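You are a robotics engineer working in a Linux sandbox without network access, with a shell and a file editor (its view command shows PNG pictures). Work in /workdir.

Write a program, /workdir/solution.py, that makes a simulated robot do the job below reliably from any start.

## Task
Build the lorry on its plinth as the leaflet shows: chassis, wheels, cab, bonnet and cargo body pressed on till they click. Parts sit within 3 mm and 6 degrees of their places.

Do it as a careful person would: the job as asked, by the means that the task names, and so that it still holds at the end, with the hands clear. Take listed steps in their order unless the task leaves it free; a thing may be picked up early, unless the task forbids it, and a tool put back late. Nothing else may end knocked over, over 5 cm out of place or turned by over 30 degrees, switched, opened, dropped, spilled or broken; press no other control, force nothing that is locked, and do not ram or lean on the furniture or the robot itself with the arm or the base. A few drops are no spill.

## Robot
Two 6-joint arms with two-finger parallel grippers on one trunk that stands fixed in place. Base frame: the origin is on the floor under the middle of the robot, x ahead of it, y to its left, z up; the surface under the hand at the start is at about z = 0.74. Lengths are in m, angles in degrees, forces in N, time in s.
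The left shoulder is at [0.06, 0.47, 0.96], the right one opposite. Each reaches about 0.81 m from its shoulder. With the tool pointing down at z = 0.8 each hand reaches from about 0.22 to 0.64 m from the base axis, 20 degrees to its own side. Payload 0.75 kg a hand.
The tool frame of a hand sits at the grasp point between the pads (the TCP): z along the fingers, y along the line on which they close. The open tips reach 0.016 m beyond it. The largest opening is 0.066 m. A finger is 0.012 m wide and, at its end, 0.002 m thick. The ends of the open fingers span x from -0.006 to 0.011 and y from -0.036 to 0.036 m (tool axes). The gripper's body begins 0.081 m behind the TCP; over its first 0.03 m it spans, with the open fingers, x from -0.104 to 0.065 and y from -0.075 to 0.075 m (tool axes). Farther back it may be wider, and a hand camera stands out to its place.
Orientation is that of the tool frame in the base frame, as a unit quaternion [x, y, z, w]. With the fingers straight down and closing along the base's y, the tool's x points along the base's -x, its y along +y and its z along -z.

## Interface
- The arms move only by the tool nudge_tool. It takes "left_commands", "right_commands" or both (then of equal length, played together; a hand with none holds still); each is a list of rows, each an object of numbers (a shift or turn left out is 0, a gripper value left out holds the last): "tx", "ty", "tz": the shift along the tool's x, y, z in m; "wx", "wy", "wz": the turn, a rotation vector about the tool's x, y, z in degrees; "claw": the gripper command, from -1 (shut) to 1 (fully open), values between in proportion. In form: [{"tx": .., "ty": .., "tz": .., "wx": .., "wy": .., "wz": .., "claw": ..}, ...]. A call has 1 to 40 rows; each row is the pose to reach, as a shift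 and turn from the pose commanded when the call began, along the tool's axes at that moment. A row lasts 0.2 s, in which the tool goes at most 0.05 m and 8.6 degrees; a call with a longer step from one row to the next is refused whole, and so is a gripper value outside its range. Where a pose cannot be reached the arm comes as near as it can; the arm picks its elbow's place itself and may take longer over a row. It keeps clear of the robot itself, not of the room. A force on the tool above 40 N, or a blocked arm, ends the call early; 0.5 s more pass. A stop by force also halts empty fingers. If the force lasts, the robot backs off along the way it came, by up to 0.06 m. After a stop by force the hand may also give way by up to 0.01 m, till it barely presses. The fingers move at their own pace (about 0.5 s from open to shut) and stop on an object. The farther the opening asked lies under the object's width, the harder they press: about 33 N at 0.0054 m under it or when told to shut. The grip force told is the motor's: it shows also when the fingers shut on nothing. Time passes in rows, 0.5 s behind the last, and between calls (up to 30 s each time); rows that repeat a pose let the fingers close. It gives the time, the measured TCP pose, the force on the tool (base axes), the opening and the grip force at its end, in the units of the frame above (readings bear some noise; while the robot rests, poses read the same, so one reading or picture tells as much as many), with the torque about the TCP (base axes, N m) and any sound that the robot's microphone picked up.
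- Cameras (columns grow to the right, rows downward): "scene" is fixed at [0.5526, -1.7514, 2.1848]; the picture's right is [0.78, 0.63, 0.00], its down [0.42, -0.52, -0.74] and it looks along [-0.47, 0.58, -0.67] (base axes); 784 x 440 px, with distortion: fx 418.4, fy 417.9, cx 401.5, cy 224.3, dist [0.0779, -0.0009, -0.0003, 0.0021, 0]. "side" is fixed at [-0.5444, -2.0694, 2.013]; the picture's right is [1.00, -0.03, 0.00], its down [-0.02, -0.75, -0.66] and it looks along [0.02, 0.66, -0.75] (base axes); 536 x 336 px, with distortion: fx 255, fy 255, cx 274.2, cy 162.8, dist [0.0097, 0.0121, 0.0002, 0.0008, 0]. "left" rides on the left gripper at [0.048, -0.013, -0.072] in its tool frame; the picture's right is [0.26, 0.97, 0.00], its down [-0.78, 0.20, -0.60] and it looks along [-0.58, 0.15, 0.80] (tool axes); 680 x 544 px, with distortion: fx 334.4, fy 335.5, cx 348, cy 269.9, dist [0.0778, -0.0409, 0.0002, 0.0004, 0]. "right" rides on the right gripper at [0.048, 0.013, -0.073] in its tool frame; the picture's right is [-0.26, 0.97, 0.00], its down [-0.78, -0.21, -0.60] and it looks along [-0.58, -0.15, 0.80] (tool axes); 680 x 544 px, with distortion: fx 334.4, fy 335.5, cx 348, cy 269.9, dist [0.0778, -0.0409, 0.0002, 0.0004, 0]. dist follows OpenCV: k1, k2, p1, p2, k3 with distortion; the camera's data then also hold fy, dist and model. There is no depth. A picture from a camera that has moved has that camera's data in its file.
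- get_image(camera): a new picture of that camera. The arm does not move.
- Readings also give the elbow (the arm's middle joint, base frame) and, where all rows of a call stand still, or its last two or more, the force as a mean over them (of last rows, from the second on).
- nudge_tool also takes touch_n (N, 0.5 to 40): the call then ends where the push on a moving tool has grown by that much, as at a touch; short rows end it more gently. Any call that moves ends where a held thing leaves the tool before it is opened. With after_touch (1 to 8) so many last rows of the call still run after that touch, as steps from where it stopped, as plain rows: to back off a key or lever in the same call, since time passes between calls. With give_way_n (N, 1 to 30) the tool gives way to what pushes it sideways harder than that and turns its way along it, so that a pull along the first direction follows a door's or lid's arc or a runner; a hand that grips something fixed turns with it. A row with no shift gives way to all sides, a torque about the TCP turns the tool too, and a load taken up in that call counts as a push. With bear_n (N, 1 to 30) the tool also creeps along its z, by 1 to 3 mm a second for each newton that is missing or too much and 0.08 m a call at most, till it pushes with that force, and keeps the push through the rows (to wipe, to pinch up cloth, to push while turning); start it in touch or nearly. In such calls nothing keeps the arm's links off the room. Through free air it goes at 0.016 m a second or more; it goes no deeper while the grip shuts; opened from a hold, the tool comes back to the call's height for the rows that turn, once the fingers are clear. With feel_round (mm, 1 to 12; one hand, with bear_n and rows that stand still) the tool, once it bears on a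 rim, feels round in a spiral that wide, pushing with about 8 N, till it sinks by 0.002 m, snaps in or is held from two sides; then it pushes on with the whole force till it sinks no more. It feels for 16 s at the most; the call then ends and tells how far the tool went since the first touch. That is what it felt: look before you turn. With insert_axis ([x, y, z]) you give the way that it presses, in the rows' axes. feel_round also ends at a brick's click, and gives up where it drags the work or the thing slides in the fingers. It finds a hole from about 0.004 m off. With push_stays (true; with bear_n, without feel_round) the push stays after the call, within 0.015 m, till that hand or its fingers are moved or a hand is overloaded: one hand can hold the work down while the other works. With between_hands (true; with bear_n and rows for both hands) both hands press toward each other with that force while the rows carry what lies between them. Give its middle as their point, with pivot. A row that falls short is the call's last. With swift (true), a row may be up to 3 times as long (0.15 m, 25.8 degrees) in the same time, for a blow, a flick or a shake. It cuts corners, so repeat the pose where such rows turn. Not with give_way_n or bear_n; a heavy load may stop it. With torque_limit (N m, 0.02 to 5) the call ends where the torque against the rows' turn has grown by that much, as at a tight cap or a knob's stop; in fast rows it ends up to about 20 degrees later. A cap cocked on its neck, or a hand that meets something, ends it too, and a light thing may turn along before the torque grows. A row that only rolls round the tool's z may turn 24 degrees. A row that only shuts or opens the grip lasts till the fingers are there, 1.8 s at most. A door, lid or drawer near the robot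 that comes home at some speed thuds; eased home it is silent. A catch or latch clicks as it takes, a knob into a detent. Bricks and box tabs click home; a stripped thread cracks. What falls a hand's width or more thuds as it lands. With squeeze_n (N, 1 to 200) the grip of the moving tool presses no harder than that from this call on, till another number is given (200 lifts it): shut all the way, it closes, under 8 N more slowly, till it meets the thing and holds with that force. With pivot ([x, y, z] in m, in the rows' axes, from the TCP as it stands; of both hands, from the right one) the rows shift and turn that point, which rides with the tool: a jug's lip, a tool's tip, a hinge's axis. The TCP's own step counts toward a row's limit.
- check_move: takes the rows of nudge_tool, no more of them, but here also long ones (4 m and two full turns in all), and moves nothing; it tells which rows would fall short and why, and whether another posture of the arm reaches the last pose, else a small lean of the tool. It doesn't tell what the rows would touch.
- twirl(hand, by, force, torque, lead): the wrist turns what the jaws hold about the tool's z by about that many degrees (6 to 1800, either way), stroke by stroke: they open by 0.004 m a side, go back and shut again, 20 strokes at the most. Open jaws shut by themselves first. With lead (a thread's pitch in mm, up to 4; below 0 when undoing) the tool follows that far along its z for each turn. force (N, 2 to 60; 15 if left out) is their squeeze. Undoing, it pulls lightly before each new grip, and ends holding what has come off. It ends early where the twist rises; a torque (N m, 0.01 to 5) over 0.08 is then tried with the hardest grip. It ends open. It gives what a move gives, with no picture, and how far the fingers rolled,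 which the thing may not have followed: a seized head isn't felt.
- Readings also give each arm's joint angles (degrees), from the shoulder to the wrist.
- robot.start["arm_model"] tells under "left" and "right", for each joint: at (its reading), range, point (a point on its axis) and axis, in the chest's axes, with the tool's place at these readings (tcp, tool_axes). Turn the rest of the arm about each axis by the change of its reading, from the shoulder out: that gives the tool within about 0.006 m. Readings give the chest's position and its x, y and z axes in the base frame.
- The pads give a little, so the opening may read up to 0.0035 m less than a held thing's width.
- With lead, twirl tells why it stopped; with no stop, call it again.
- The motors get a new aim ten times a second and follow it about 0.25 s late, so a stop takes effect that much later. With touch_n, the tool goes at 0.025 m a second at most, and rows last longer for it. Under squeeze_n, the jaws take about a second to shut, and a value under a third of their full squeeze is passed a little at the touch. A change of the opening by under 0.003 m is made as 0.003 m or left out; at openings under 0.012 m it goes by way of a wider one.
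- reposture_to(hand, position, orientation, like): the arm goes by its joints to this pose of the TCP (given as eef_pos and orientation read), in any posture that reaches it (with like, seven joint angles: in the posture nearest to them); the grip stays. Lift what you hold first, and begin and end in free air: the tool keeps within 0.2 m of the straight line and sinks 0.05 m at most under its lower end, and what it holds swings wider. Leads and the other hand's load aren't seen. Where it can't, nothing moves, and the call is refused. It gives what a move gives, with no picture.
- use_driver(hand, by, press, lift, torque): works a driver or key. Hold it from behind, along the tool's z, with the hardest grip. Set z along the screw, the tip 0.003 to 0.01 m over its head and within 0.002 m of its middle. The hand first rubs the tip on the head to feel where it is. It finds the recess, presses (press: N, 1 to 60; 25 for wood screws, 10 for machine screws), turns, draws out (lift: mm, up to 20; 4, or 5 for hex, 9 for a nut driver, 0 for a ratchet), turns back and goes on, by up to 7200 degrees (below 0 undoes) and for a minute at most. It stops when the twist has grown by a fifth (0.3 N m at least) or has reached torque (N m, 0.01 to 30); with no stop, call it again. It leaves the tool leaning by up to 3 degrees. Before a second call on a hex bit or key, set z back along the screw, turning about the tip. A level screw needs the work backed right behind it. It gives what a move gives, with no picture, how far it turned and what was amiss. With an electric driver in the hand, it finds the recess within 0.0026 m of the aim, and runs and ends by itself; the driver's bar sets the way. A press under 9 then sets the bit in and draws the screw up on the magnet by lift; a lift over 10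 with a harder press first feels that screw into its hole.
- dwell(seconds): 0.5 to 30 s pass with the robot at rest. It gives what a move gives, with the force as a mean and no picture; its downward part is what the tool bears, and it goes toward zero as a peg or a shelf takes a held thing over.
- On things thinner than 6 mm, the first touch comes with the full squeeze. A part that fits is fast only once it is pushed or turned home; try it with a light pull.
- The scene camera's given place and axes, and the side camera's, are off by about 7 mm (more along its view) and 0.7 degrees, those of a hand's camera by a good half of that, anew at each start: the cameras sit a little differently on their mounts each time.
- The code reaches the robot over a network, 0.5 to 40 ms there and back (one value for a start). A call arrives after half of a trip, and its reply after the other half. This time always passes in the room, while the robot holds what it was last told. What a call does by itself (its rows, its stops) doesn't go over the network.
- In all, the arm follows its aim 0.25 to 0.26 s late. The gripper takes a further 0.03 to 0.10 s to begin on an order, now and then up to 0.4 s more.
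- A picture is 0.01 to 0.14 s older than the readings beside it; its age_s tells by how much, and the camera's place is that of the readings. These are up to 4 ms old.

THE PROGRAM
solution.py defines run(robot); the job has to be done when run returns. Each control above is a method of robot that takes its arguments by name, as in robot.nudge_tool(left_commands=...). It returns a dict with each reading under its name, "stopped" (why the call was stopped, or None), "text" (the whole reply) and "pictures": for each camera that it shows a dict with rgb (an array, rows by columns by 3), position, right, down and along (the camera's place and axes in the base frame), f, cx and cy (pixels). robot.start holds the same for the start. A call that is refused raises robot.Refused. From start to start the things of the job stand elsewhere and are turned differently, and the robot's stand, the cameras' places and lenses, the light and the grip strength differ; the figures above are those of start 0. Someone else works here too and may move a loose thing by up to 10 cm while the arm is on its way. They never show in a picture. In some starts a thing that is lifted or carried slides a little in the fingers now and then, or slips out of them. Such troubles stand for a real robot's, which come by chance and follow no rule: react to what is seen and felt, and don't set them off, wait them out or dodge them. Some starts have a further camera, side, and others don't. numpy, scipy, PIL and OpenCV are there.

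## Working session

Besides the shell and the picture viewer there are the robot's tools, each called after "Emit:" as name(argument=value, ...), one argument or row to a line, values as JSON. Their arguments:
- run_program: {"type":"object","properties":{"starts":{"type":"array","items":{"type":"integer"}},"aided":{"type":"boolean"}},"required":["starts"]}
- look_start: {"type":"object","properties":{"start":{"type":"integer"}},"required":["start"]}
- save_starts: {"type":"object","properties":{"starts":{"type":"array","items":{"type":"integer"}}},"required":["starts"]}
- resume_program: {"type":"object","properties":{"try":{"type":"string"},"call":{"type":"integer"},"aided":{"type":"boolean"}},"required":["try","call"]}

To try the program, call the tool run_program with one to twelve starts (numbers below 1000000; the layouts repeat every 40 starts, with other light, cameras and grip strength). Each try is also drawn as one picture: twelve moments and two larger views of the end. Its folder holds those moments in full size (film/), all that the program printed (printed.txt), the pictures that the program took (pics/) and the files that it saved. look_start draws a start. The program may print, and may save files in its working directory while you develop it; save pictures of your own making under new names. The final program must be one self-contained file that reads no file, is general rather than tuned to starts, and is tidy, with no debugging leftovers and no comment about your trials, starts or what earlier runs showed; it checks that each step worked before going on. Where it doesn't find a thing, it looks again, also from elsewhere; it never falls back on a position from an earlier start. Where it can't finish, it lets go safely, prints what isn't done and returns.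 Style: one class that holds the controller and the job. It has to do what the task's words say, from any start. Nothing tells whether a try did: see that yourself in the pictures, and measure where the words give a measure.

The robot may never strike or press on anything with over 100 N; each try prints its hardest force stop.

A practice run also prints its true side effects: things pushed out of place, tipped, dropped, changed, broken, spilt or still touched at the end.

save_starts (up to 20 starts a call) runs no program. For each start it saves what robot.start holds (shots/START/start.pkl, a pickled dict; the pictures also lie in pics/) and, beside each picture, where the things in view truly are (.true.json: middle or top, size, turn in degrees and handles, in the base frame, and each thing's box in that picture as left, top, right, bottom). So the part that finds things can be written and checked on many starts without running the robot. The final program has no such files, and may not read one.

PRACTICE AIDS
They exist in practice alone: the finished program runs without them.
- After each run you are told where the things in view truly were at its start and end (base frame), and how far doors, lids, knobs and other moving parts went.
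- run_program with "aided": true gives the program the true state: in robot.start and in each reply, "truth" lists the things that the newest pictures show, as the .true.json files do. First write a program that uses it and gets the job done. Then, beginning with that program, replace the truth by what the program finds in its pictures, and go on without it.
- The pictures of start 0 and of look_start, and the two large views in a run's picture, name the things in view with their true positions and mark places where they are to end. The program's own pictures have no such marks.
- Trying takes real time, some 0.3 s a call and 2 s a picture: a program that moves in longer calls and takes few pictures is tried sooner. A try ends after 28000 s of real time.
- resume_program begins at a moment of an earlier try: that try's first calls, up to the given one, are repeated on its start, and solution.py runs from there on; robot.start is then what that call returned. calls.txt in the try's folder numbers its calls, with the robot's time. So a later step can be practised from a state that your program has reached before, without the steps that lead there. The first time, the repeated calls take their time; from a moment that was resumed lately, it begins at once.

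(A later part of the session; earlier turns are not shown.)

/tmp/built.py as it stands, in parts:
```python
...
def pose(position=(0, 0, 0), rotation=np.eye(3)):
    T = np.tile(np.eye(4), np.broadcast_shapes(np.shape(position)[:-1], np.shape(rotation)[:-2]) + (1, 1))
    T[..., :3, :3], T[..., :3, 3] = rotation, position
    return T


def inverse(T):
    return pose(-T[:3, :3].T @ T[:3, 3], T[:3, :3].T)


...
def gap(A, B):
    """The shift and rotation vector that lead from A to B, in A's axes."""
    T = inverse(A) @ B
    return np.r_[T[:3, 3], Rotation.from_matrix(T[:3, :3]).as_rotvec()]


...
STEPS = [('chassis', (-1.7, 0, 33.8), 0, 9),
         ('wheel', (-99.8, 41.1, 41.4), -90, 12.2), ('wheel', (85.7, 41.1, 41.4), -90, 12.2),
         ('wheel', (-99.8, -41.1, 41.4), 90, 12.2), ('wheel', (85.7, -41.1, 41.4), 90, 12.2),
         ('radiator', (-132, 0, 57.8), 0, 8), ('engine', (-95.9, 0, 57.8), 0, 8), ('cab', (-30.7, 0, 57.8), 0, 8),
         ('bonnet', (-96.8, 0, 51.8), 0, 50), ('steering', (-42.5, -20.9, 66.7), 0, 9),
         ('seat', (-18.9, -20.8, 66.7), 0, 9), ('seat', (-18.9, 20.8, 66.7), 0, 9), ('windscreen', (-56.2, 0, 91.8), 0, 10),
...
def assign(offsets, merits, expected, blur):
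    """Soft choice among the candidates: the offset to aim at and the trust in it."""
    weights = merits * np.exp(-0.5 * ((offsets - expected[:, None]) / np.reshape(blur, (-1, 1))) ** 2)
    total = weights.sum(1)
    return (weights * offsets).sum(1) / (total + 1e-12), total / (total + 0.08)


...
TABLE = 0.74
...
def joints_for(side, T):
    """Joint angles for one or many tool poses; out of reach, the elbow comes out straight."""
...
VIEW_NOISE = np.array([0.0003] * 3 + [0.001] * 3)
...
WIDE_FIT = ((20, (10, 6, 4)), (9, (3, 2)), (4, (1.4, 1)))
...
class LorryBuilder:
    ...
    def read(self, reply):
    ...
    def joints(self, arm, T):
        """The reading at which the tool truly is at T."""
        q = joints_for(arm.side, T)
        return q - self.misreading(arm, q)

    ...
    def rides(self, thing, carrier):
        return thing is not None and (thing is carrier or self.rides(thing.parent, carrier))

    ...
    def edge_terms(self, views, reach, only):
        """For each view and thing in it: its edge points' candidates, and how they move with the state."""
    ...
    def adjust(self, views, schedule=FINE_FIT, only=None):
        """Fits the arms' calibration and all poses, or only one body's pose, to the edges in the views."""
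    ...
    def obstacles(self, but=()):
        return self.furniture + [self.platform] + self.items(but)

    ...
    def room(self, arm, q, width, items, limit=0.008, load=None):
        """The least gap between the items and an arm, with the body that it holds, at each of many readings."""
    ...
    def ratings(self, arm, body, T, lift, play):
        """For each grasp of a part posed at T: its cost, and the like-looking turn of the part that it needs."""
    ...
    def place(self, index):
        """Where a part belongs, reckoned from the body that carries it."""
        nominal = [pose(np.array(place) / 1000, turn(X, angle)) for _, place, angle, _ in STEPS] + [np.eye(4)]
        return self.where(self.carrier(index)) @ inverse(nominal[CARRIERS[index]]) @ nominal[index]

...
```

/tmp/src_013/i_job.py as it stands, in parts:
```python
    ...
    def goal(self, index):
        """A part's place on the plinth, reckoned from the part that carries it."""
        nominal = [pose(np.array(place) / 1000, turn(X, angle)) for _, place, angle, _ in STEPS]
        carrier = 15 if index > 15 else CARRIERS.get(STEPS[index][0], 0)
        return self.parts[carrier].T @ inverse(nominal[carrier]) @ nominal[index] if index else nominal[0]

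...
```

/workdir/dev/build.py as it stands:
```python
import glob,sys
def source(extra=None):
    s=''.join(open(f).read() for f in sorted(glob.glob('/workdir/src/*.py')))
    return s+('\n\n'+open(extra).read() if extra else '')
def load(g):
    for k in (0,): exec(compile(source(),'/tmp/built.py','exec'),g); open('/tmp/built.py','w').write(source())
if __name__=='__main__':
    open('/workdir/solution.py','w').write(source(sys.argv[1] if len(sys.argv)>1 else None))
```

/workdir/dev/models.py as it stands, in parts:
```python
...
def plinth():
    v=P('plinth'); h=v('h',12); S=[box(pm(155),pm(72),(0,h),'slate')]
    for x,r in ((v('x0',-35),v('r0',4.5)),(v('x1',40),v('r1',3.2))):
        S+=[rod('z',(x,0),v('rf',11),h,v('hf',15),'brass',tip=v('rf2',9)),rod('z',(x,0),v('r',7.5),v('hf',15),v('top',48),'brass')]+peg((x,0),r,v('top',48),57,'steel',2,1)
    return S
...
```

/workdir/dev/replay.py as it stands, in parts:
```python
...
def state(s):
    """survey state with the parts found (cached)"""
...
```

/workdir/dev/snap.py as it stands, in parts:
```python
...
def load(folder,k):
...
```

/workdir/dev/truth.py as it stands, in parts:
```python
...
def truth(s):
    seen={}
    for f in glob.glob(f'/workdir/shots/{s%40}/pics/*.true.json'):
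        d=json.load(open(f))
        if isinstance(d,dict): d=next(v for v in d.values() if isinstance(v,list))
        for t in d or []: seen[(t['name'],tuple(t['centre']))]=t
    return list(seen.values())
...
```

```bash
cd /workdir && cat /tmp/q5.py; python3 /tmp/q5.py 027_start11 "10 seat" 4; grep -n -A42 "10 seat: plan" runs/027_start11/log.txt | grep -vE "nudge_|reposture" | cut -c1-250 | head -40
```

```text
import pickle,numpy as np,sys
np.set_printoptions(precision=1,suppress=True,linewidth=220)
def traces(folder):
    f=open(f'/workdir/runs/{folder}/servo.pkl','rb')
    while True:
        try: yield pickle.load(f)
        except EOFError: return
if __name__=='__main__':
  for tag,n,t in traces(sys.argv[1]):
    if tag.startswith(sys.argv[2]):
        print(tag,n); print(' '.join('%.1f(%.1f,%.1f,%.1f|%.0f,%.0f)'%(r[0],r[5],r[6],r[7],r[2],r[3]) for r in t[::int(sys.argv[3])]))
10 seat 1376
11.3(1.9,-1.9,-0.0|0,2) 12.9(2.6,-0.5,-0.0|-7,0) 10.3(1.9,-1.5,-0.0|0,3) 10.1(1.6,-1.7,-0.0|-1,2) 9.9(1.6,-1.7,-0.0|-3,3) 9.6(1.5,-1.5,-0.0|0,4) 9.2(0.9,-1.9,-0.0|3,4) 9.1(0.9,-1.6,-0.0|4,4) 7.9(-2.4,2.2,0.0|2,2) 8.0(-2.5,2.5,0.0|3,1) 8.0(-2.5,3.0,0.0|4,1) 8.3(-2.1,3.3,0.0|4,3) 8.4(-2.2,3.4,0.0|4,2) 8.8(-1.9,3.5,0.0|5,2) 8.9(-1.7,3.7,0.0|5,4) 8.9(-1.9,3.8,0.0|6,3) 9.2(-2.3,3.9,0.0|6,1) 9.0(-4.1,5.5,0.0|7,1) 9.4(-2.7,6.7,0.0|7,1) 9.3(-3.3,6.5,0.0|7,5) 9.2(-3.5,6.2,0.0|8,5)
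10 seat 1419
12.1(-0.8,0.7,0.0|0,2) 10.2(-0.1,1.0,0.0|0,1) 8.5(1.4,0.3,-0.0|0,-0) 7.8(-0.5,0.2,0.0|2,0) 7.5(-0.4,0.1,0.0|3,2) 6.8(-0.4,0.3,0.0|2,3) 6.5(-0.8,0.3,0.0|3,4) 1.5(-0.9,0.2,0.0|-1,4)
745: 1759 10 seat: plan left 8.5 regrasp False hands 1 [ 0.  12.  10.6] [ 69.3  69.3 -69.3]
750-  look [210] tool [-0.5 -1.  -1.5] plinth [-0. -0. -0.] left:0.65/485 seat:0.58/211 seat:0.39/105
752-  look [211] tool [-0.2  0.2  0.1] plinth [ 0. -0. -0.] left:0.66/417 seat:0.52/251
754-  look [212] tool [-0.1  0.   0.1] plinth [ 0. -0.  0.] left:0.67/360 seat:0.50/284
758- 1801 10 seat: search seat from 0.44 [0. 0. 0.] [0. 0. 0.]
759-  look [213] tool [2.  4.7 3.9] plinth [0.7 3.2 0.1] hand [-0.6  0.1  0.4  0.  -0.4 -0.5] righ:0.24/188 plin:0.52/925 whee:0.45/332 seat:0.44/292 wind:0.37/82 carg:0.08/517 drum:0.05/49 whee:0.54/140 tail:0.35/95
762-  look [214, 215] tool [ 0.3 -0.6 -0.7] plinth [-0.3  0.1  0. ] hand [ 0.8 -0.2 -1.2  0.  -0.5  0.4] righ:0.24/190 plin:0.56/1622 seat:0.41/501 wind:0.40/86 carg:0.07/626 drum:0.05/49 whee:0.57/140 tail:0.35/94
763-  look [216, 217] tool [-0.1  0.1  0.2] plinth [-0.1  0.  -0. ] righ:0.24/190 plin:0.57/1611 seat:0.41/503 wind:0.41/86 carg:0.07/625 drum:0.05/49 whee:0.57/140 tail:0.34/94
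767-  look [218, 219] tool [-0.  -0.3  0.3] plinth [-0.2  0.   0. ] righ:0.22/209 plin:0.59/1617 seat:0.42/534 wind:0.38/89 carg:0.08/588 drum:0.05/50 whee:0.57/140 tail:0.34/94
769-  look [220, 221] tool [ 0.4 -0.1 -0. ] plinth [-0.2 -0.   0. ] righ:0.20/223 plin:0.59/1630 seat:0.41/534 wind:0.37/89 carg:0.08/544 drum:0.05/50 whee:0.58/140 tail:0.34/94
773-  look [222, 223] tool [ 0.6  0.  -0.2] plinth [0.3 0.3 0.2] hand [-0.6 -1.4  0.9 -0.2 -0.5 -0.2] righ:0.16/324 plin:0.60/2162 seat:0.47/517 wind:0.39/81 tank:0.43/60 carg:0.07/488 drum:0.05/49 whee:0.57/132 tail:0.29/85
777-  look [224] tool [-0.8  0.   0.3] plinth [-1.2 -3.4 -0.4] hand [ 0.1  0.1 -0.2 -0.2 -0.2  0.4] left:0.73/133 righ:0.04/133 plin:0.57/1780 stee:0.33/137 seat:0.52/308 roof:0.09/153 carg:0.06/101 drum:0.08/120
780- 1861 10 seat: search seat from 0.42 [0. 0. 0.] [0. 0. 0.]
781-  look [225, 226] tool [0.9 0.4 0.5] plinth [ 0.9 -0.3  0. ] hand [ 0.6  0.1 -1.1 -0.3  0.4  0.3] left:0.75/222 righ:0.09/442 plin:0.54/4591 whee:0.39/177 stee:0.26/365 seat:0.44/659 roof:0.09/237 carg:0.12/491 drum:0.07/131
786-  look [227, 228] tool [ 0.1 -0.2  0. ] plinth [ 0.1 -0.1  0. ] hand [-0.  -0.   0.  -0.1  0.  -0.1] left:0.78/177 righ:0.11/529 plin:0.55/4624 whee:0.37/174 stee:0.22/289 seat:0.36/455 roof:0.10/82 carg:0.07/332 drum:0.06/64
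787- 1872 10 seat: before [-1.9  1.2 13. ] [-0.1  0.1  0.1]
```

```bash
cd /workdir && cat > /tmp/q9.py <<'E'
from snap import *
for folder,index,k in (('027_start11',10,228),('027_start11',10,229),('027_start3',10,0),('027_start3',11,0),('027_start0',10,0),('027_start0',11,0),('027_start2',10,0),('027_start2',11,0),('027_start11',11,0)):
    if not k:
        import re
        L=open(f'/workdir/runs/{folder}/log.txt').read().splitlines(); i=max(j for j,l in enumerate(L) if f' {index} seat: before' in l); k=int(re.findall(r'look \[(\d+)',L[i-1])[0])
    b,_,view,tag=load(folder,k); body=b.parts[index]; arm=body.parent
    if not hasattr(arm,'name'): print('not held'); continue
    T=lambda l:b.place(index)@pose(Z*l)@inverse(body.T)
    q=b.joints(arm,np.array([T(l) for l in (0,0.005,0.01,0.015,0.025)]))
    print(folder,index,k,arm.name,'w',round(arm.width*1e3,1),'grasp',gap(np.eye(4),inverse(body.T))[:3]*1e3,'z',inverse(body.T)[:3,2],'gaps',b.room(arm,q,arm.width,b.obstacles([body]))*1e3, 'true width',b.room(arm,q,arm.width+0.0012,b.obstacles([body]))*1e3)
E
cp /tmp/q9.py dev/q9.py; dev/py q9.py; grep -n -A16 "def finger_solids" src/d_arm.py; grep -n -A3 "def opening_for" src/d_arm.py; grep -n "PINCH_POINT =" src/*.py
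```

```text
027_start11 10 228 right w 25.0 grasp [-5.16 -1.23 43.87] z [ 0.71  0.01 -0.71] gaps [-1.   -1.   -1.   -1.    0.43] true width [-1.59 -1.59 -1.59 -1.59 -0.16]
027_start11 10 229 right w 25.0 grasp [-5.14 -1.24 43.9 ] z [ 0.71  0.01 -0.71] gaps [-1.   -1.   -1.   -1.    0.43] true width [-1.59 -1.59 -1.59 -1.59 -0.17]
027_start3 10 171 left w 24.8 grasp [-6.04 -0.4  45.26] z [ 0.71 -0.01 -0.7 ] gaps [-0.42 -0.42 -0.42 -0.42  1.21] true width [-0.81 -0.81 -0.81 -0.81  1.17]
027_start3 11 183 left w 24.8 grasp [-6.26 -0.06 45.64] z [ 0.72 -0.01 -0.69] gaps [0.4  0.4  0.4  0.4  1.81] true width [-0.2  -0.2  -0.2  -0.2   1.53]
027_start0 10 189 left w 24.8 grasp [-5.97 -0.06 46.05] z [ 0.72 -0.   -0.69] gaps [-0.17 -0.17 -0.17 -0.17  1.76] true width [-0.77 -0.77 -0.77 -0.77  1.36]
027_start0 11 206 left w 24.8 grasp [-6.71 -0.2  47.8 ] z [ 0.69 -0.   -0.72] gaps [0.49 0.49 0.49 0.49 2.53] true width [-0.1  -0.1  -0.1  -0.04  2.1 ]
027_start2 10 207 right w 24.8 grasp [-6.84  0.2  43.88] z [ 0.76  0.   -0.65] gaps [0.54 0.54 0.54 0.54 1.88] true width [-0.04 -0.04 -0.04 -0.04  1.29]
027_start2 11 224 left w 24.8 grasp [-6.23 -0.29 45.16] z [ 0.72 -0.01 -0.7 ] gaps [0.63 0.63 0.63 0.63 1.99] true width [0.05 0.05 0.05 0.05 1.41]
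027_start11 11 281 left w 24.8 grasp [-6.18 -0.78 45.74] z [ 0.72  0.01 -0.7 ] gaps [0.8  0.8  0.8  0.8  2.22] true width [0.2  0.2  0.2  0.2  1.84]
119:def finger_solids():
120-    """One finger, with y counted outward from its tip's inner face."""
121-    cuts = [((-1.4, 8.6), (-0.1, 1.9), 15.7), ((-19.1, 17.9), (5, 23.3), -32), ((-26, 24.5), (6.5, 26), -41),
122-            ((-27, 27.5), (7, 26.5), -48), ((-24, 23), (7.5, 26.5), -55), ((-24, 23), (7.5, 26.5), -78)]
123-    rings = [box(x, y, (z, z), 'finger')[0] for x, y, z in cuts]
124-    return [(a, b, 'finger') for a, b in zip(rings, rings[1:])]
125-
126-
127-def hand_solids():
128-    """Rail, motor, housing, camera and wrist."""
129-    return [box((-27, 25), span(78), (-101, -77), 'finger'), box((-40, 20), span(22), (-135, -101), 'finger'),
130-            box((-112, -40), span(23), (-138, -95), 'finger'), box((36, 68), span(26), (-93, -77), 'finger'),
131-            box((50, 68), span(26), (-77, -62), 'finger'), box(span(38), span(38), (-215, -135), 'finger')]
132-
133-
134-def skin(solids, spacing):
135-    """Points all over the faces of four-sided solids, in metres."""
110:def opening_for(width, play):
111-    return float(np.clip(width + 2 * play, 0.013, FULL_OPENING))
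112-
113-
src/d_arm.py:10:PINCH_POINT = np.array([0.0036, 0, 0.012])
```

```bash
cd /workdir && cat dev/truth.py; cat dev/dry.py; sed -n 1,80p src/d_arm.py
```

```text
import json,glob,numpy as np
def truth(s):
    seen={}
    for f in glob.glob(f'/workdir/shots/{s%40}/pics/*.true.json'):
        d=json.load(open(f))
        if isinstance(d,dict): d=next(v for v in d.values() if isinstance(v,list))
        for t in d or []: seen[(t['name'],tuple(t['centre']))]=t
    return list(seen.values())
if __name__=='__main__':
    np.set_printoptions(linewidth=200,suppress=True,precision=3); T={}
    for s in range(40):
        for t in truth(s): T.setdefault(t['name'],[]).append([s]+t['centre'])
    for n,v in T.items():
        v=np.array(v); print(n,len(v),v[:,1:].min(0),v[:,1:].max(0))
    print([tuple(map(float,x)) for x in np.array(T['oil drum']) if x[2]<-0.37 or x[2]>0.0 or x[3]<0.762])
"""dry run of the job code on the kinematic fake (no vision): python3 dev/dry.py start..."""
exec(open('/workdir/dev/replay.py').read()); exec(open('/workdir/dev/harness.py').read())
from fake import Fake
os.chdir('/tmp')
for s in map(int,sys.argv[1:]):
    a=state(s); f=Fake(globals(),s); f.Refused=KeyError; f.held={}; t0=time.time()
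    b=Dev(f); b.write=b.robot.log=(lambda t:None if t.startswith('  #') or any(w in t for w in(': before',': crept','  creep',': result','shoved')) else print(t[:150],flush=True))
    for k in('bodies','mats','plinth','parts','covariance','table','furniture'): setattr(b,k,getattr(a,k))
    for x,y in zip(b.arms,a.arms): x.calibration=y.calibration; b.park(x)
    for p in b.bodies: p.sure=True; p.score=0.6
    b.observe=lambda *a,**k:None; b.survey=lambda:[setattr(x,"home",x.T) for x in b.mats+[b.plinth]]
    seize,release,creep,open_to=b.clasp,b.release,b.creep,b.open_to
    def sz(body,g): f.held[g.arm.name]=g.width-.001; return seize(body,g)
    def rl(arm,*a): f.held[arm.name]=0; return release(arm,*a)
    def cr(arm,T,*a): creep(arm,T,*a); b.settle(arm,T,1e-4)
    b.creep=cr; b.find_slab=lambda slab,*a:setattr(slab,"sure",True)
    def ps(arm,way,point,forces): b.snaps+=forces is not BRACE_FORCES
    def loc(body): body.sure=body.found=True
    b.clasp,b.release,b.push,b.locate=sz,rl,ps,loc; b.seated=lambda i,*a:b.parts[i].parent is not None
    b.build(); print('START',s,'cpu %.0f'%(time.time()-t0),'sim %.0f'%f.t,'calls',f.calls)


# ---------------------------------------------------------------- the arm (side 1 is the left one; degrees)

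TABLE = 0.74
UPPER_ARM, FOREARM, HAND, CRANK = 0.30594, 0.3, 0.1997, 11.31
JOINT_LOW, JOINT_HIGH = np.array([-100, -95, 22, -140, 9, -170]), np.array([120, 68, 165, 140, 122, 170])
JOINT_ZERO = np.array([0, 0.09, -0.11, 0, 0.04, -0.06])
FULL_OPENING = 0.066
PINCH_POINT = np.array([0.0036, 0, 0.012])
TIP_CORNERS = np.array([[x, y, 0.0157] for x in (-0.0014, 0.0086) for y in (-0.002, 0.002)])
# How far each joint gives under load, in degrees per N m.
COMPLIANCE = np.array([0.39, 0.145, 0.18, 0.8, 0.32, 4.5])
# The share of its aim's lead that a joint makes up in one call while it sticks.
CREEPING = np.array([0.045, 0.025, 0.08, 0.06, 0.06, 0.06])


def about(axis, degrees):
    """Turns about a unit axis by any array of angles."""
    K, angles = np.cross(np.eye(3), axis), np.radians(degrees)[..., None, None]
    return np.eye(3) + np.sin(angles) * K + (1 - np.cos(angles)) * (K @ K)


def forward(side, q):
    """The tool pose for one or many sets of joint angles, with each joint's axis and a point on it."""
    q = np.asarray(q, float)
    waist = about(Z, -side * q[..., 0])
    fore = waist @ about(Y, q[..., 1] + q[..., 2])
    rolled = fore @ about(Z, -side * q[..., 3])
    tool = np.tile(np.eye(4), q.shape[:-1] + (1, 1))
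    tool[..., :3, :3] = rolled @ about(Y, q[..., 4]) @ about(Z, -side * q[..., 5])
    shoulder = np.zeros(q.shape[:-1] + (3,)) + [0.06, 0.47 * side, 0.96]
    elbow = shoulder + (waist @ about(Y, q[..., 1] + CRANK))[..., 2] * UPPER_ARM
    wrist = elbow + fore[..., 2] * FOREARM
    tool[..., :3, 3] = wrist + tool[..., :3, 2] * HAND
    axes = [-side * waist[..., 2], waist[..., 1], waist[..., 1], -side * fore[..., 2], rolled[..., 1], -side * tool[..., :3, 2]]
    return Record(tool=tool, axes=np.stack(axes, -2), points=np.stack([shoulder, shoulder, elbow, wrist, wrist, wrist], -2))


def joints_for(side, T):
    """Joint angles for one or many tool poses; out of reach, the elbow comes out straight."""
    wrist = T[..., :3, 3] - T[..., :3, 2] * HAND - [0.06, 0.47 * side, 0.96]
    cosine = ((wrist ** 2).sum(-1) - UPPER_ARM ** 2 - FOREARM ** 2) / (2 * UPPER_ARM * FOREARM)
    bend = np.arccos(np.clip(cosine, -1, 1))
    waist = np.degrees(np.arctan2(wrist[..., 1], wrist[..., 0]))
    lift = np.degrees(np.arctan2(np.hypot(wrist[..., 0], wrist[..., 1]), wrist[..., 2])
                      - np.arctan2(FOREARM * np.sin(bend), UPPER_ARM + FOREARM * np.cos(bend)))
    M = np.swapaxes(about(Z, waist) @ about(Y, lift + np.degrees(bend)), -1, -2) @ T[..., :3, :3]
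    roll, pitch, spin = np.degrees([np.arctan2(M[..., 1, 2], M[..., 0, 2]), np.arccos(np.clip(M[..., 2, 2], -1, 1)),
                                    np.arctan2(M[..., 2, 1], -M[..., 2, 0])])
    return np.stack([-side * waist, lift - CRANK, np.degrees(bend) + CRANK, -side * roll, pitch, -side * spin], -1)


def point_rates(side, q, point):
    """How far a point in the tool's axes moves, and how far the tool turns, for a degree of each joint."""
    chain = forward(side, q)
    return np.radians(np.c_[np.cross(chain.axes, apply(chain.tool, point) - chain.points), chain.axes].T)


def fused(side, T, angles):
    """The joint angles that best fit a rounded tool pose and rounded joint readings."""
    q = joints_for(side, T)
    rates = point_rates(side, q, np.zeros(3)) * np.repeat([1000, 50], 3)[:, None]
    return q + np.linalg.solve(rates.T @ rates + np.eye(6), np.clip(angles - q, -0.3, 0.3))


def joint_room(q):
    return np.minimum(q - JOINT_LOW, JOINT_HIGH - q).min(-1)


def gravity_load(side, q):
    """The weight of the arm as a torque on each joint, per unit of the tool's reach."""
    chain = forward(side, q)
    masses = np.stack([chain.points[..., 2, :], chain.points[..., 3, :], chain.tool[..., :3, 3]], -2)
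    carried = np.array([[0, 0, 0], [1.5, 1.2, 0.6], [0, 1.2, 0.6], [0, 0, 3], [0, 0, 3], [0, 0, 0]])
    levers = carried @ masses - carried.sum(1)[:, None] * chain.points
    return (np.cross(levers, -Z) * chain.axes).sum(-1)


def give(side, q, force, point):
```

```bash
cd /workdir && cat > dev/q10.py <<'E'
from replay import *
P=np.array([[s]+[t for t in truth(s) if 'plinth' in t['name']][0]['centre'][:2] for s in range(40)])
print(' '.join('%d:%.0f,%.0f'%(s,x*1e3,y*1e3) for s,x,y in P[np.argsort(P[:,1])]))
b=state(5); np.set_printoptions(precision=0)
for a in b.arms: a.calibration[:]=0
for p in b.parts[1:]: p.found=False
for m in b.mats: m.found=False
c=b.parts[0]; c.parent=b.plinth; c.T=pose(np.array(STEPS[0][1])/1000)
for index,a in ((4,1),(3,1),(2,0),(1,0)):
  for y in (0.03,0.065,0.105):
    row=[]
    for x in (0.37,0.41,0.45,0.48,0.51,0.56):
        b.plinth.T=pose((x,y,TABLE)); body=b.parts[index]; goal=b.place(index); arm=b.arms[a]
        r=b.ratings(arm,body,goal,goal[:3,2]*0.027,0); g=body.form.grasps; tot=r.costs+g.costs; k=tot.argmin(); T=goal@r.twins[k]@g.tools[k]; q=joints_for(arm.side,T)
        row.append('%.1f e%.0f r%.0f p%.0f'%(tot[k],q[2],q[3],q[4]))
    print(index,y,' | '.join(row))
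E
dev/py q10.py; for s in 0 11 2 3; do grep -E " 4 wheel: plan" runs/027_start$s/log.txt; done
```

```text
3:362,45 28:370,53 5:400,106 2:404,54 12:408,100 9:408,93 31:408,83 7:415,87 25:450,37 22:451,57 30:451,53 27:453,29 38:455,50 10:456,108 17:456,24 26:457,51 18:458,56 23:458,57 4:458,47 14:459,43 1:463,61 6:464,64 24:465,45 13:465,45 19:465,101 34:470,50 33:470,43 37:470,102 21:475,46 35:476,28 8:477,54 32:478,65 0:505,102 29:507,42 39:511,48 15:513,40 16:527,55 11:555,55 36:559,43 20:564,53
4 0.03 0.5 e68 r-2 p42 | 0.6 e66 r10 p37 | 0.9 e59 r24 p37 | 1.2 e52 r-15 p38 | 1.6 e47 r-1 p34 | inf e11 r96 p68
4 0.065 0.6 e65 r6 p38 | 0.9 e55 r7 p43 | 1.3 e55 r-10 p31 | 1.7 e53 r10 p26 | 2.3 e44 r29 p28 | inf e11 r97 p65
4 0.105 0.9 e61 r15 p33 | 1.3 e55 r31 p33 | 1.8 e49 r2 p28 | 2.6 e46 r46 p24 | inf e11 r99 p60 | inf e11 r98 p62
3 0.03 0.2 e77 r19 p62 | 0.3 e77 r25 p58 | 0.4 e70 r24 p62 | 0.5 e70 r31 p58 | 0.6 e70 r39 p56 | 1.0 e60 r46 p59
3 0.065 0.3 e75 r24 p57 | 0.4 e75 r32 p53 | 0.5 e68 r31 p57 | 0.6 e69 r39 p54 | 0.8 e60 r37 p59 | 1.3 e58 r55 p55
3 0.105 0.5 e71 r30 p52 | 0.6 e65 r30 p56 | 0.7 e64 r38 p53 | 0.9 e64 r47 p50 | 1.1 e63 r57 p49 | 1.6 e59 r52 p41
2 0.03 0.3 e78 r-8 p44 | 0.4 e67 r-7 p49 | 0.5 e64 r4 p44 | 0.7 e59 r15 p43 | 1.0 e59 r-10 p34 | 6.0 e38 r-41 p47
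2 0.065 0.2 e74 r7 p57 | 0.3 e76 r-6 p44 | 0.4 e66 r-4 p48 | 0.5 e62 r6 p46 | 0.8 e56 r17 p46 | 4.9 e43 r-31 p48
2 0.105 0.1 e81 r7 p54 | 0.2 e71 r7 p59 | 0.3 e74 r-3 p45 | 0.4 e66 r-2 p48 | 0.6 e60 r8 p47 | 4.3 e49 r-22 p49
1 0.03 0.2 e93 r20 p56 | 0.2 e85 r19 p60 | 0.2 e84 r25 p58 | 0.3 e78 r24 p61 | 0.4 e70 r23 p66 | 0.6 e68 r38 p61
1 0.065 0.2 e96 r14 p60 | 0.2 e93 r19 p57 | 0.2 e85 r18 p62 | 0.2 e80 r17 p65 | 0.3 e78 r24 p63 | 0.5 e69 r30 p65
1 0.105 0.2 e104 r14 p57 | 0.2 e97 r12 p61 | 0.2 e93 r18 p59 | 0.2 e86 r17 p63 | 0.2 e80 r16 p67 | 0.4 e71 r22 p68
  608 4 wheel: plan right 3.9 regrasp False hands 0 [-12.2  -0.    2.9] [155.9   0.   90. ]
  751 4 wheel: plan right 1.8 regrasp False hands 0 [-9.7  0.   7.9] [  0.  112.5   0. ]
  833 4 wheel: plan right 1.8 regrasp False hands 0 [ 9.7 -0.   7.9] [-149.7   -0.   100. ]
 1092 4 wheel: plan right 3.9 regrasp False hands 0 [12.5  0.  -0.4] [  -0. -105.   -0.]
  566 4 wheel: plan right 1.0 regrasp False hands 0 [10.7 -0.   6.6] [-142.8   -0.   109.6]
  585 4 wheel: plan right 0.9 regrasp False hands 0 [12.5  0.  -0.4] [  -0. -105.   -0.]
```

```bash
cd /workdir && grep -E "look \[|SETBACK|search" runs/027_start27/log.txt | cut -c1-170 | sed -n 1,45p
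```

```text
  look [13] tool [-1.   0.1  1.3] plinth [ 0.2 -0.1 -0. ] left:0.82/177 plin:0.46/248 chas:0.65/787 bonn:0.61/292
  look [14] tool [ 0.   0.3 -0. ] plinth [ 0. -0.  0.] left:0.82/167 plin:0.41/147 chas:0.62/866 bonn:0.61/174
  look [15] tool [-0.1 -0.1 -0.2] plinth [ 0. -0.  0.] left:0.79/174 plin:0.37/94 chas:0.57/786 bonn:0.55/98
  152 0 chassis: SETBACK RuntimeError('stopped in row 7 (left hand): the held thing left the tool; the commanded pose is now the measured one') 
  look [16] tool [-0.3  1.  -0.3] plinth [-0.1 -0.3 -0. ] left:0.69/227 righ:0.56/183 plin:0.67/498 cab:0.72/421 bonn:0.60/153 seat:0.63/72 wind:0.58/65 roof:0.66/123 car
  look [17] tool [-1.7 -0.  -0.5] plinth [-0.2 -0.  -0. ] left:0.41/271 righ:0.51/359 plin:0.63/520 whee:0.42/48 whee:0.47/140 radi:0.54/83 engi:0.51/223 cab:0.79/375 roo
  look [18] tool [-1.3  0.9 -0.1] plinth [-0.2  0.1  0. ] left:0.62/369 righ:0.59/181 plin:0.73/514 whee:0.58/49 radi:0.63/138 engi:0.52/147 bonn:0.62/372 roof:0.62/177 c
  look [19] tool [ 0.2 -0.4 -0.2] plinth [ 0. -0. -0.] left:0.58/183 righ:0.61/85 plin:0.53/434 cab:0.73/466 bonn:0.68/397 seat:0.59/144 seat:0.50/59 roof:0.63/92 tank:0.
  look [20] tool [ 0.1 -0.2 -0.6] plinth [ 0.  -0.1  0. ] left:0.50/310 righ:0.51/334 plin:0.63/439 whee:0.48/117 radi:0.63/198 engi:0.56/182 cab:0.81/464 bonn:0.67/204 s
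  look [21] tool [-0.3  0.5 -0.4] plinth [ 0.  -0.1 -0. ] left:0.62/433 plin:0.72/343 whee:0.59/180 whee:0.60/215 cab:0.69/82 bonn:0.57/496 stee:0.40/52 seat:0.58/80
  look [22] tool [-0.5  0.4  0.3] plinth [-0.  0. -0.] left:0.84/137 plin:0.47/125 chas:0.68/554 cab:0.56/120 bonn:0.53/179 seat:0.60/85
  look [23] tool [-0.3  0.1  0.1] plinth [-0.  0. -0.] left:0.86/140 plin:0.46/124 chas:0.67/588 cab:0.57/86 bonn:0.58/85
  look [24] tool [-0.3 -0.  -0.1] plinth [-0.  0. -0.] left:0.86/143 plin:0.43/112 chas:0.66/616 cab:0.58/76
  look [25] tool [ 1.  -0.7 -0.2] plinth [-0.2  0.1 -0. ] hand [-0.3  0.   0.   0.1  0.3  0.2] left:0.72/152 righ:0.46/150 plin:0.76/179 chas:0.60/597 cab:0.64/54 roof:0.
  273 0 chassis: search plinth from 0.38 [14.6  0.  -0.1] [-0.   0.  -0.1]
  look [26, 27] tool [ 0.1 -0.   0.1] plinth [14.3  0.  -0.1] hand [-0.2 -0.   0.2 -0.1  0.   0.1] left:0.75/182 righ:0.56/251 plin:0.43/703 chas:0.62/1107 whee:0.52/41 c
  look [28, 29] tool [-0.2 -0.1 -0.4] plinth [ 0.1 -0.  -0. ] hand [-0.  0.  0. -0.  0.  0.] left:0.72/184 righ:0.56/250 plin:0.46/614 chas:0.25/1197 cab:0.59/121 roof:0.
  297 0 chassis: search chassis from 0.21 [-3.4  0.1 -1.5] [0.  9.5 0.1]
  297 0 chassis: search plinth from 0.42 [0. 0. 0.] [0. 0. 0.]
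  look [30, 31] tool [ 0.1 -0.2  0.2] plinth [-0.1  0.1 -0.1] hand [-2.5  0.1  1.9 -0.3 13.2 -0.1] left:0.70/255 righ:0.55/253 plin:0.42/706 chas:0.59/998 cab:0.55/101 ro
  310 0 chassis: search plinth from 0.43 [0. 0. 0.] [0. 0. 0.]
  look [32, 33] tool [-0.3 -0.2 -0.4] plinth [ 0.   0.  -0.1] hand [-0.  -0.   0.  -0.3  0.   0.1] left:0.70/257 righ:0.55/253 plin:0.43/684 chas:0.59/994 cab:0.55/101 ro
  look [34, 35] tool [-0.1 -0.3 -0.4] plinth [-0. -0. -0.] left:0.72/337 righ:0.59/236 plin:0.52/1813 chas:0.59/1095 whee:0.55/46 cab:0.61/183 bonn:0.40/66 roof:0.62/303 
  look [36] tool [-0.2 -0.  -0.6] plinth [-0.1  0.   0. ] left:0.75/213 righ:0.50/148 plin:0.56/776 chas:0.59/456 cab:0.68/70 roof:0.77/91 carg:0.60/137 drum:0.54/126
  look [37] tool [-0.   0.1 -0.6] plinth [ 0. -0.  0.] left:0.52/212 righ:0.54/378 plin:0.50/965 chas:0.54/582 whee:0.52/180 roof:0.65/173 carg:0.51/402 drum:0.55/63 whee
  look [38] tool [-0.5  1.4 -0.1] plinth [0. 0. 0.] left:0.75/280 righ:0.54/180 plin:0.55/1270 chas:0.56/969 cab:0.73/86 roof:0.76/115 carg:0.49/278 drum:0.41/137
  340 0 chassis: SETBACK RuntimeError('the chassis is not seated') 
  look [39] tool [-0.4  0.4 -0. ] plinth [0. 0. 0.] left:0.70/138 righ:0.53/267 plin:0.60/1267 chas:0.65/911 roof:0.60/207 carg:0.56/177 drum:0.52/159
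  look [40] tool [ 0.1  0.3 -0.1] plinth [0. 0. 0.] left:0.63/142 righ:0.54/279 plin:0.61/1113 chas:0.65/781 roof:0.60/132 carg:0.53/60 drum:0.49/163
  look [41] tool [ 0.3  0.2 -0. ] plinth [ 0. -0.  0.] righ:0.51/261 plin:0.62/1000 chas:0.65/682 roof:0.53/75 drum:0.46/154
  look [42] tool [-0.6 -0.2 -0.2] plinth [-0.  -0.1  0.1] hand [ 0.  -0.1  0.3 -0.1  0.   0.3] left:0.69/160 righ:0.57/204 plin:0.64/164 chas:0.64/683 roof:0.61/301 drum:
  386 0 chassis: search plinth from 0.40 [0. 0. 0.] [0. 0. 0.]
  look [43, 44] tool [-0.1  0.1 -0. ] plinth [-0.1 -0.   0. ] hand [ 0.1 -0.   0.1 -0.2 -0.2 -0.2] left:0.74/267 righ:0.62/297 plin:0.40/688 chas:0.61/1491 cab:0.51/134 b
  look [45, 46] tool [0.2 0.1 0.1] plinth [ 0. -0. -0.] hand [ 0. -0.  0. -0. -0.  0.] left:0.49/201 righ:0.61/294 plin:0.43/654 chas:0.31/1387 cab:0.52/175 bonn:0.33/191
  412 0 chassis: search chassis from 0.29 [-14.6   0.1   1.1] [ 0.6 11.   0.7]
  412 0 chassis: search plinth from 0.39 [0. 0. 0.] [0. 0. 0.]
  look [47, 48] tool [ 0.1 -0.   0.3] plinth [ 0.  -0.2 -0. ] hand [ -3.8   0.   -8.7   0.6 -13.9   0.3] left:0.65/153 righ:0.60/293 plin:0.39/650 chas:0.51/1158 cab:0.52
  424 0 chassis: search plinth from 0.39 [0. 0. 0.] [0. 0. 0.]
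  look [49, 50] tool [-0.  -0.  -0.1] plinth [-0.1  0.1 -0.1] hand [-0.2  0.  -0.2  0.1 -0.2 -0.1] left:0.62/147 righ:0.60/293 plin:0.39/646 chas:0.50/1156 cab:0.52/202 b
  look [51, 52] tool [-0.2  0.1 -0.2] plinth [ 0.  0. -0.] left:0.67/281 righ:0.62/297 plin:0.44/2303 chas:0.46/1619 whee:0.57/72 engi:0.47/60 cab:0.53/202 bonn:0.32/240 
  look [53] tool [ 0.6 -0.5  0.6] plinth [10.9  0.2  0.1] left:0.59/253 righ:0.57/281 plin:0.58/806 chas:0.61/540 cab:0.62/52 bonn:0.63/243 seat:0.55/106 roof:0.63/54 tan
  look [54] tool [-0.4 -0.8 -0.8] plinth [-0.   0.5  0.1] left:0.84/208 righ:0.52/344 plin:0.40/964 chas:0.50/549 whee:0.32/143 whee:0.54/149 engi:0.52/118 bonn:0.62/169 
  look [55] tool [-0.3 -0.2 -0.3] plinth [ 0.  -0.3 -0. ] left:0.75/212 righ:0.48/149 plin:0.58/791 chas:0.63/471 cab:0.68/75 roof:0.76/84 carg:0.63/149 drum:0.54/123
  look [56] tool [-0.3  0.1 -1.2] plinth [-0.  -0.1  0. ] left:0.55/213 righ:0.52/389 plin:0.53/978 chas:0.62/603 whee:0.30/47 whee:0.51/173 roof:0.65/179 carg:0.50/401 d
  look [57] tool [-0.6  1.2  0.3] plinth [-0.  -0.1 -0. ] left:0.75/286 righ:0.49/181 plin:0.60/1258 chas:0.63/960 cab:0.71/90 roof:0.74/112 carg:0.51/274 drum:0.43/134
```

```bash
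cd /workdir && cat > dev/q11.py <<'E'
from snap import *
import snap
def directional(b,views,body):
    terms=b.edge_terms(views,4,None); own=[t for t in terms if b.rides(t.owner,body)]
    if not own: return '-'
    trust=np.concatenate([assign(t.offsets,t.merits,np.zeros(len(t.offsets)),1)[1] for t in own])
    if len(trust)<100: return '-'
    pulls=np.concatenate([(t.motion@t.rates[:,body.slot:body.slot+2])**2 for t in own]); w=pulls/(pulls.sum(1,keepdims=True)+1e-9)
    d=(trust@w+10*trust.mean())/(w.sum(0)+10)
    return '%.2f(%.2f/%d %.2f/%d)'%(trust.mean(),d[0],w.sum(0)[0],d[1],w.sum(0)[1])
folder=sys.argv[1]
for k in eval(sys.argv[2]):
    b,arm,view,tag=load(folder,k); view.noise=VIEW_NOISE/5; b.adjust([view],WIDE_FIT)
    print(k,tag,arm.name[0],'held' if arm.held else '    ','plinth',directional(b,[view],b.plinth),'mats',*[directional(b,[view],m) for m in b.mats],flush=True)
E
dev/py q11.py 027_start27 "range(13,75,2)" 2>&1 | cut -c1-150
```

```text
13 0 chassis l      plinth 0.48(0.54/25 0.47/220) mats 0.85(0.84/21 0.85/151) -
15 0 chassis l      plinth - mats 0.81(0.81/30 0.80/144) -
17 0 chassis l      plinth 0.63(0.67/155 0.61/365) mats 0.42(0.72/142 0.09/129) 0.52(0.46/87 0.54/275)
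19 0 chassis l      plinth 0.53(0.75/122 0.44/312) mats 0.72(0.74/31 0.71/105) -
21 0 chassis l      plinth 0.72(0.75/146 0.71/196) mats 0.66(0.67/82 0.66/314) -
23 0 chassis l      plinth 0.46(0.46/0 0.46/122) mats 0.87(0.88/42 0.86/97) -
25 0 chassis l held plinth 0.76(0.42/12 0.81/167) mats 0.73(0.73/0 0.73/152) 0.46(0.46/0 0.46/149)
27 0 chassis r      plinth 0.27(0.11/167 0.35/330) mats - 0.72(0.58/30 0.78/70)
29 0 chassis r      plinth 0.34(0.25/109 0.38/298) mats - 0.71(0.57/31 0.78/69)
31 0 chassis r      plinth 0.35(0.21/89 0.39/300) mats 0.52(0.58/53 0.49/133) -
33 0 chassis r      plinth 0.33(0.22/120 0.37/339) mats 0.69(0.71/45 0.69/95) -
35 0 chassis r      plinth 0.46(0.36/340 0.51/740) mats 0.72(0.76/52 0.70/126) 0.71(0.57/28 0.78/71)
37 0 chassis l      plinth 0.53(0.37/250 0.58/707) mats 0.46(0.46/0 0.46/211) 0.53(0.56/59 0.53/319)
39 0 chassis l      plinth 0.61(0.49/426 0.67/829) mats 0.70(0.70/0 0.70/136) 0.54(0.68/11 0.53/254)
41 0 chassis l      plinth 0.62(0.41/247 0.69/751) mats - 0.50(0.50/0 0.50/260)
43 0 chassis l held plinth 0.64(0.64/0 0.64/163) mats 0.71(0.71/0 0.71/159) 0.54(0.68/16 0.52/187)
45 0 chassis l held plinth 0.68(0.68/0 0.68/164) mats 0.65(0.65/0 0.65/128) 0.53(0.60/6 0.52/194)
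47 0 chassis l held plinth 0.68(0.48/7 0.70/178) mats - 0.52(0.52/0 0.52/199)
49 0 chassis l held plinth 0.53(0.29/26 0.57/222) mats - 0.51(0.51/0 0.51/198)
51 0 chassis l      plinth 0.52(0.33/361 0.60/764) mats 0.71(0.71/0 0.71/158) 0.53(0.54/2 0.52/200)
53 0 chassis l      plinth 0.49(0.33/247 0.56/534) mats 0.61(0.76/51 0.56/199) 0.57(0.70/95 0.50/183)
55 0 chassis l      plinth 0.58(0.43/213 0.64/578) mats 0.76(0.76/3 0.76/208) 0.49(0.50/7 0.48/142)
57 0 chassis l      plinth 0.61(0.55/417 0.64/839) mats 0.75(0.82/64 0.73/220) 0.55(0.55/0 0.55/180)
59 0 chassis l      plinth 0.59(0.44/223 0.65/537) mats 0.73(0.73/0 0.73/127) 0.44(0.44/0 0.44/133)
61 0 chassis l held plinth - mats 0.78(0.85/67 0.74/147) 0.50(0.66/14 0.47/135)
63 0 chassis r      plinth 0.27(0.10/209 0.40/262) mats 0.75(0.72/19 0.76/87) -
Traceback (most recent call last):
  File "/workdir/dev/q11.py", line 13, in <module>
    b,arm,view,tag=load(folder,k); view.noise=VIEW_NOISE/5; b.adjust([view],WIDE_FIT)
                   ~~~~^^^^^^^^^^
  File "/workdir/dev/snap.py", line 6, in load
    for _ in range(k): name,pic,snap,tag=pickle.load(f)
                                         ~~~~~~~~~~~^^^
EOFError: Ran out of input
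```

```bash
cd /workdir && cat > dev/q12.py <<'E'
from snap import *
import re
def directional(b,terms,body):
    own=[t for t in terms if b.rides(t.owner,body)]
    if not own: return None
    trust=np.concatenate([assign(t.offsets,t.merits,np.zeros(len(t.offsets)),1)[1] for t in own])
    if len(trust)<100: return None
    pulls=np.concatenate([(t.motion@t.rates[:,body.slot:body.slot+2])**2 for t in own]); w=pulls/(pulls.sum(1,keepdims=True)+1e-9)
    return trust.mean(),((trust@w+20*trust.mean())/(w.sum(0)+20)).min()
for folder in sys.argv[1:]:
    L=open(f'/workdir/runs/{folder}/log.txt').read(); ks=[int(k) for k in re.findall(r'look \[\d+, (\d+)\]',L)]; out=[]; M=[]
    for k in ks[:8]+ks[8::5]:
        b,arm,view,tag=load(folder,k); view.noise=VIEW_NOISE/5; b.adjust([view],WIDE_FIT); terms=b.edge_terms([view],4,None)
        d=directional(b,terms,b.plinth); out.append('%s:%s'%(tag.split()[0],'%.2f/%.2f'%d if d else '-'))
        M+=[d for d in (directional(b,terms,m) for m in b.mats) if d]
    print(folder,' '.join(out)); print('mats',np.array(M)[np.argsort(np.array(M)[:,1])[:6]].tolist(),flush=True)
E
(dev/py q12.py 027_start3 027_start0 > /tmp/a.txt &  dev/py q12.py 027_start2 027_start11 > /tmp/b.txt; wait); cat /tmp/a.txt /tmp/b.txt | sed -E 's/([0-9]\.[0-9][0-9])[0-9]+/\1/g'
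```

```text
027_start3 0:0.61/0.58 0:0.63/0.57 0:0.63/0.59 0:0.64/0.61 0:0.63/0.58 1:0.56/0.50 1:0.56/0.51 1:0.53/0.49 2:0.65/0.59 3:0.50/0.43 5:0.58/0.53 6:0.61/0.59 7:0.59/0.56 8:0.54/0.54 8:0.57/0.55 10:0.57/0.56 11:0.55/0.54 12:0.53/0.49 13:0.55/0.53 15:0.53/0.51 16:0.57/0.52 17:0.46/0.46 18:0.52/0.49
mats [[0.28, 0.21], [0.34, 0.25], [0.46, 0.42], [0.52, 0.47], [0.53, 0.49], [0.55, 0.50]]
027_start0 0:0.62/0.58 0:0.58/0.52 0:0.63/0.57 0:0.62/0.56 0:0.61/0.59 1:0.54/0.48 1:0.54/0.48 1:0.56/0.50 2:0.63/0.60 3:0.60/0.54 4:0.58/0.57 5:0.61/0.61 6:0.58/0.52 7:0.57/0.53 8:0.56/0.54 9:0.60/0.59 10:0.57/0.57 11:0.55/0.55 13:0.53/0.48 14:0.55/0.51 15:0.53/0.51 16:0.60/0.55 18:0.55/0.51 19:0.58/0.52 19:0.53/0.47
mats [[0.51, 0.41], [0.60, 0.57], [0.68, 0.63], [0.65, 0.63], [0.67, 0.64], [0.71, 0.66]]
027_start2 0:0.63/0.61 0:0.63/0.60 0:0.61/0.59 0:0.61/0.60 0:0.65/0.59 1:0.58/0.53 1:0.57/0.52 1:0.58/0.52 2:0.60/0.46 3:0.50/0.50 5:0.54/0.53 5:0.50/0.47 6:0.61/0.60 7:0.59/0.59 8:0.64/0.63 9:0.61/0.57 10:0.57/0.56 10:0.54/0.53 11:0.56/0.56 12:0.50/0.47 13:0.51/0.49 14:0.59/0.53 16:0.60/0.56 17:0.50/0.46 17:0.52/0.41 18:0.55/0.53
mats [[0.39, 0.36], [0.47, 0.42], [0.45, 0.43], [0.59, 0.47], [0.54, 0.48], [0.55, 0.54]]
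027_start11 0:0.61/0.58 0:0.62/0.58 0:0.61/0.59 0:0.60/0.59 0:0.65/0.59 1:0.52/0.52 1:0.53/0.53 1:0.55/0.55 2:0.64/0.62 3:0.50/0.49 4:0.54/0.49 5:0.60/0.60 6:0.60/0.56 7:0.62/0.59 8:0.62/0.61 8:0.64/0.61 10:0.62/0.59 10:0.50/0.48 10:0.45/0.35 11:0.61/0.60 13:0.52/0.47 14:0.59/0.49 15:0.54/0.53 16:0.61/0.57
mats [[0.04, 0.04], [0.08, 0.05], [0.12, 0.08], [0.15, 0.13], [0.14, 0.13], [0.34, 0.26]]
```

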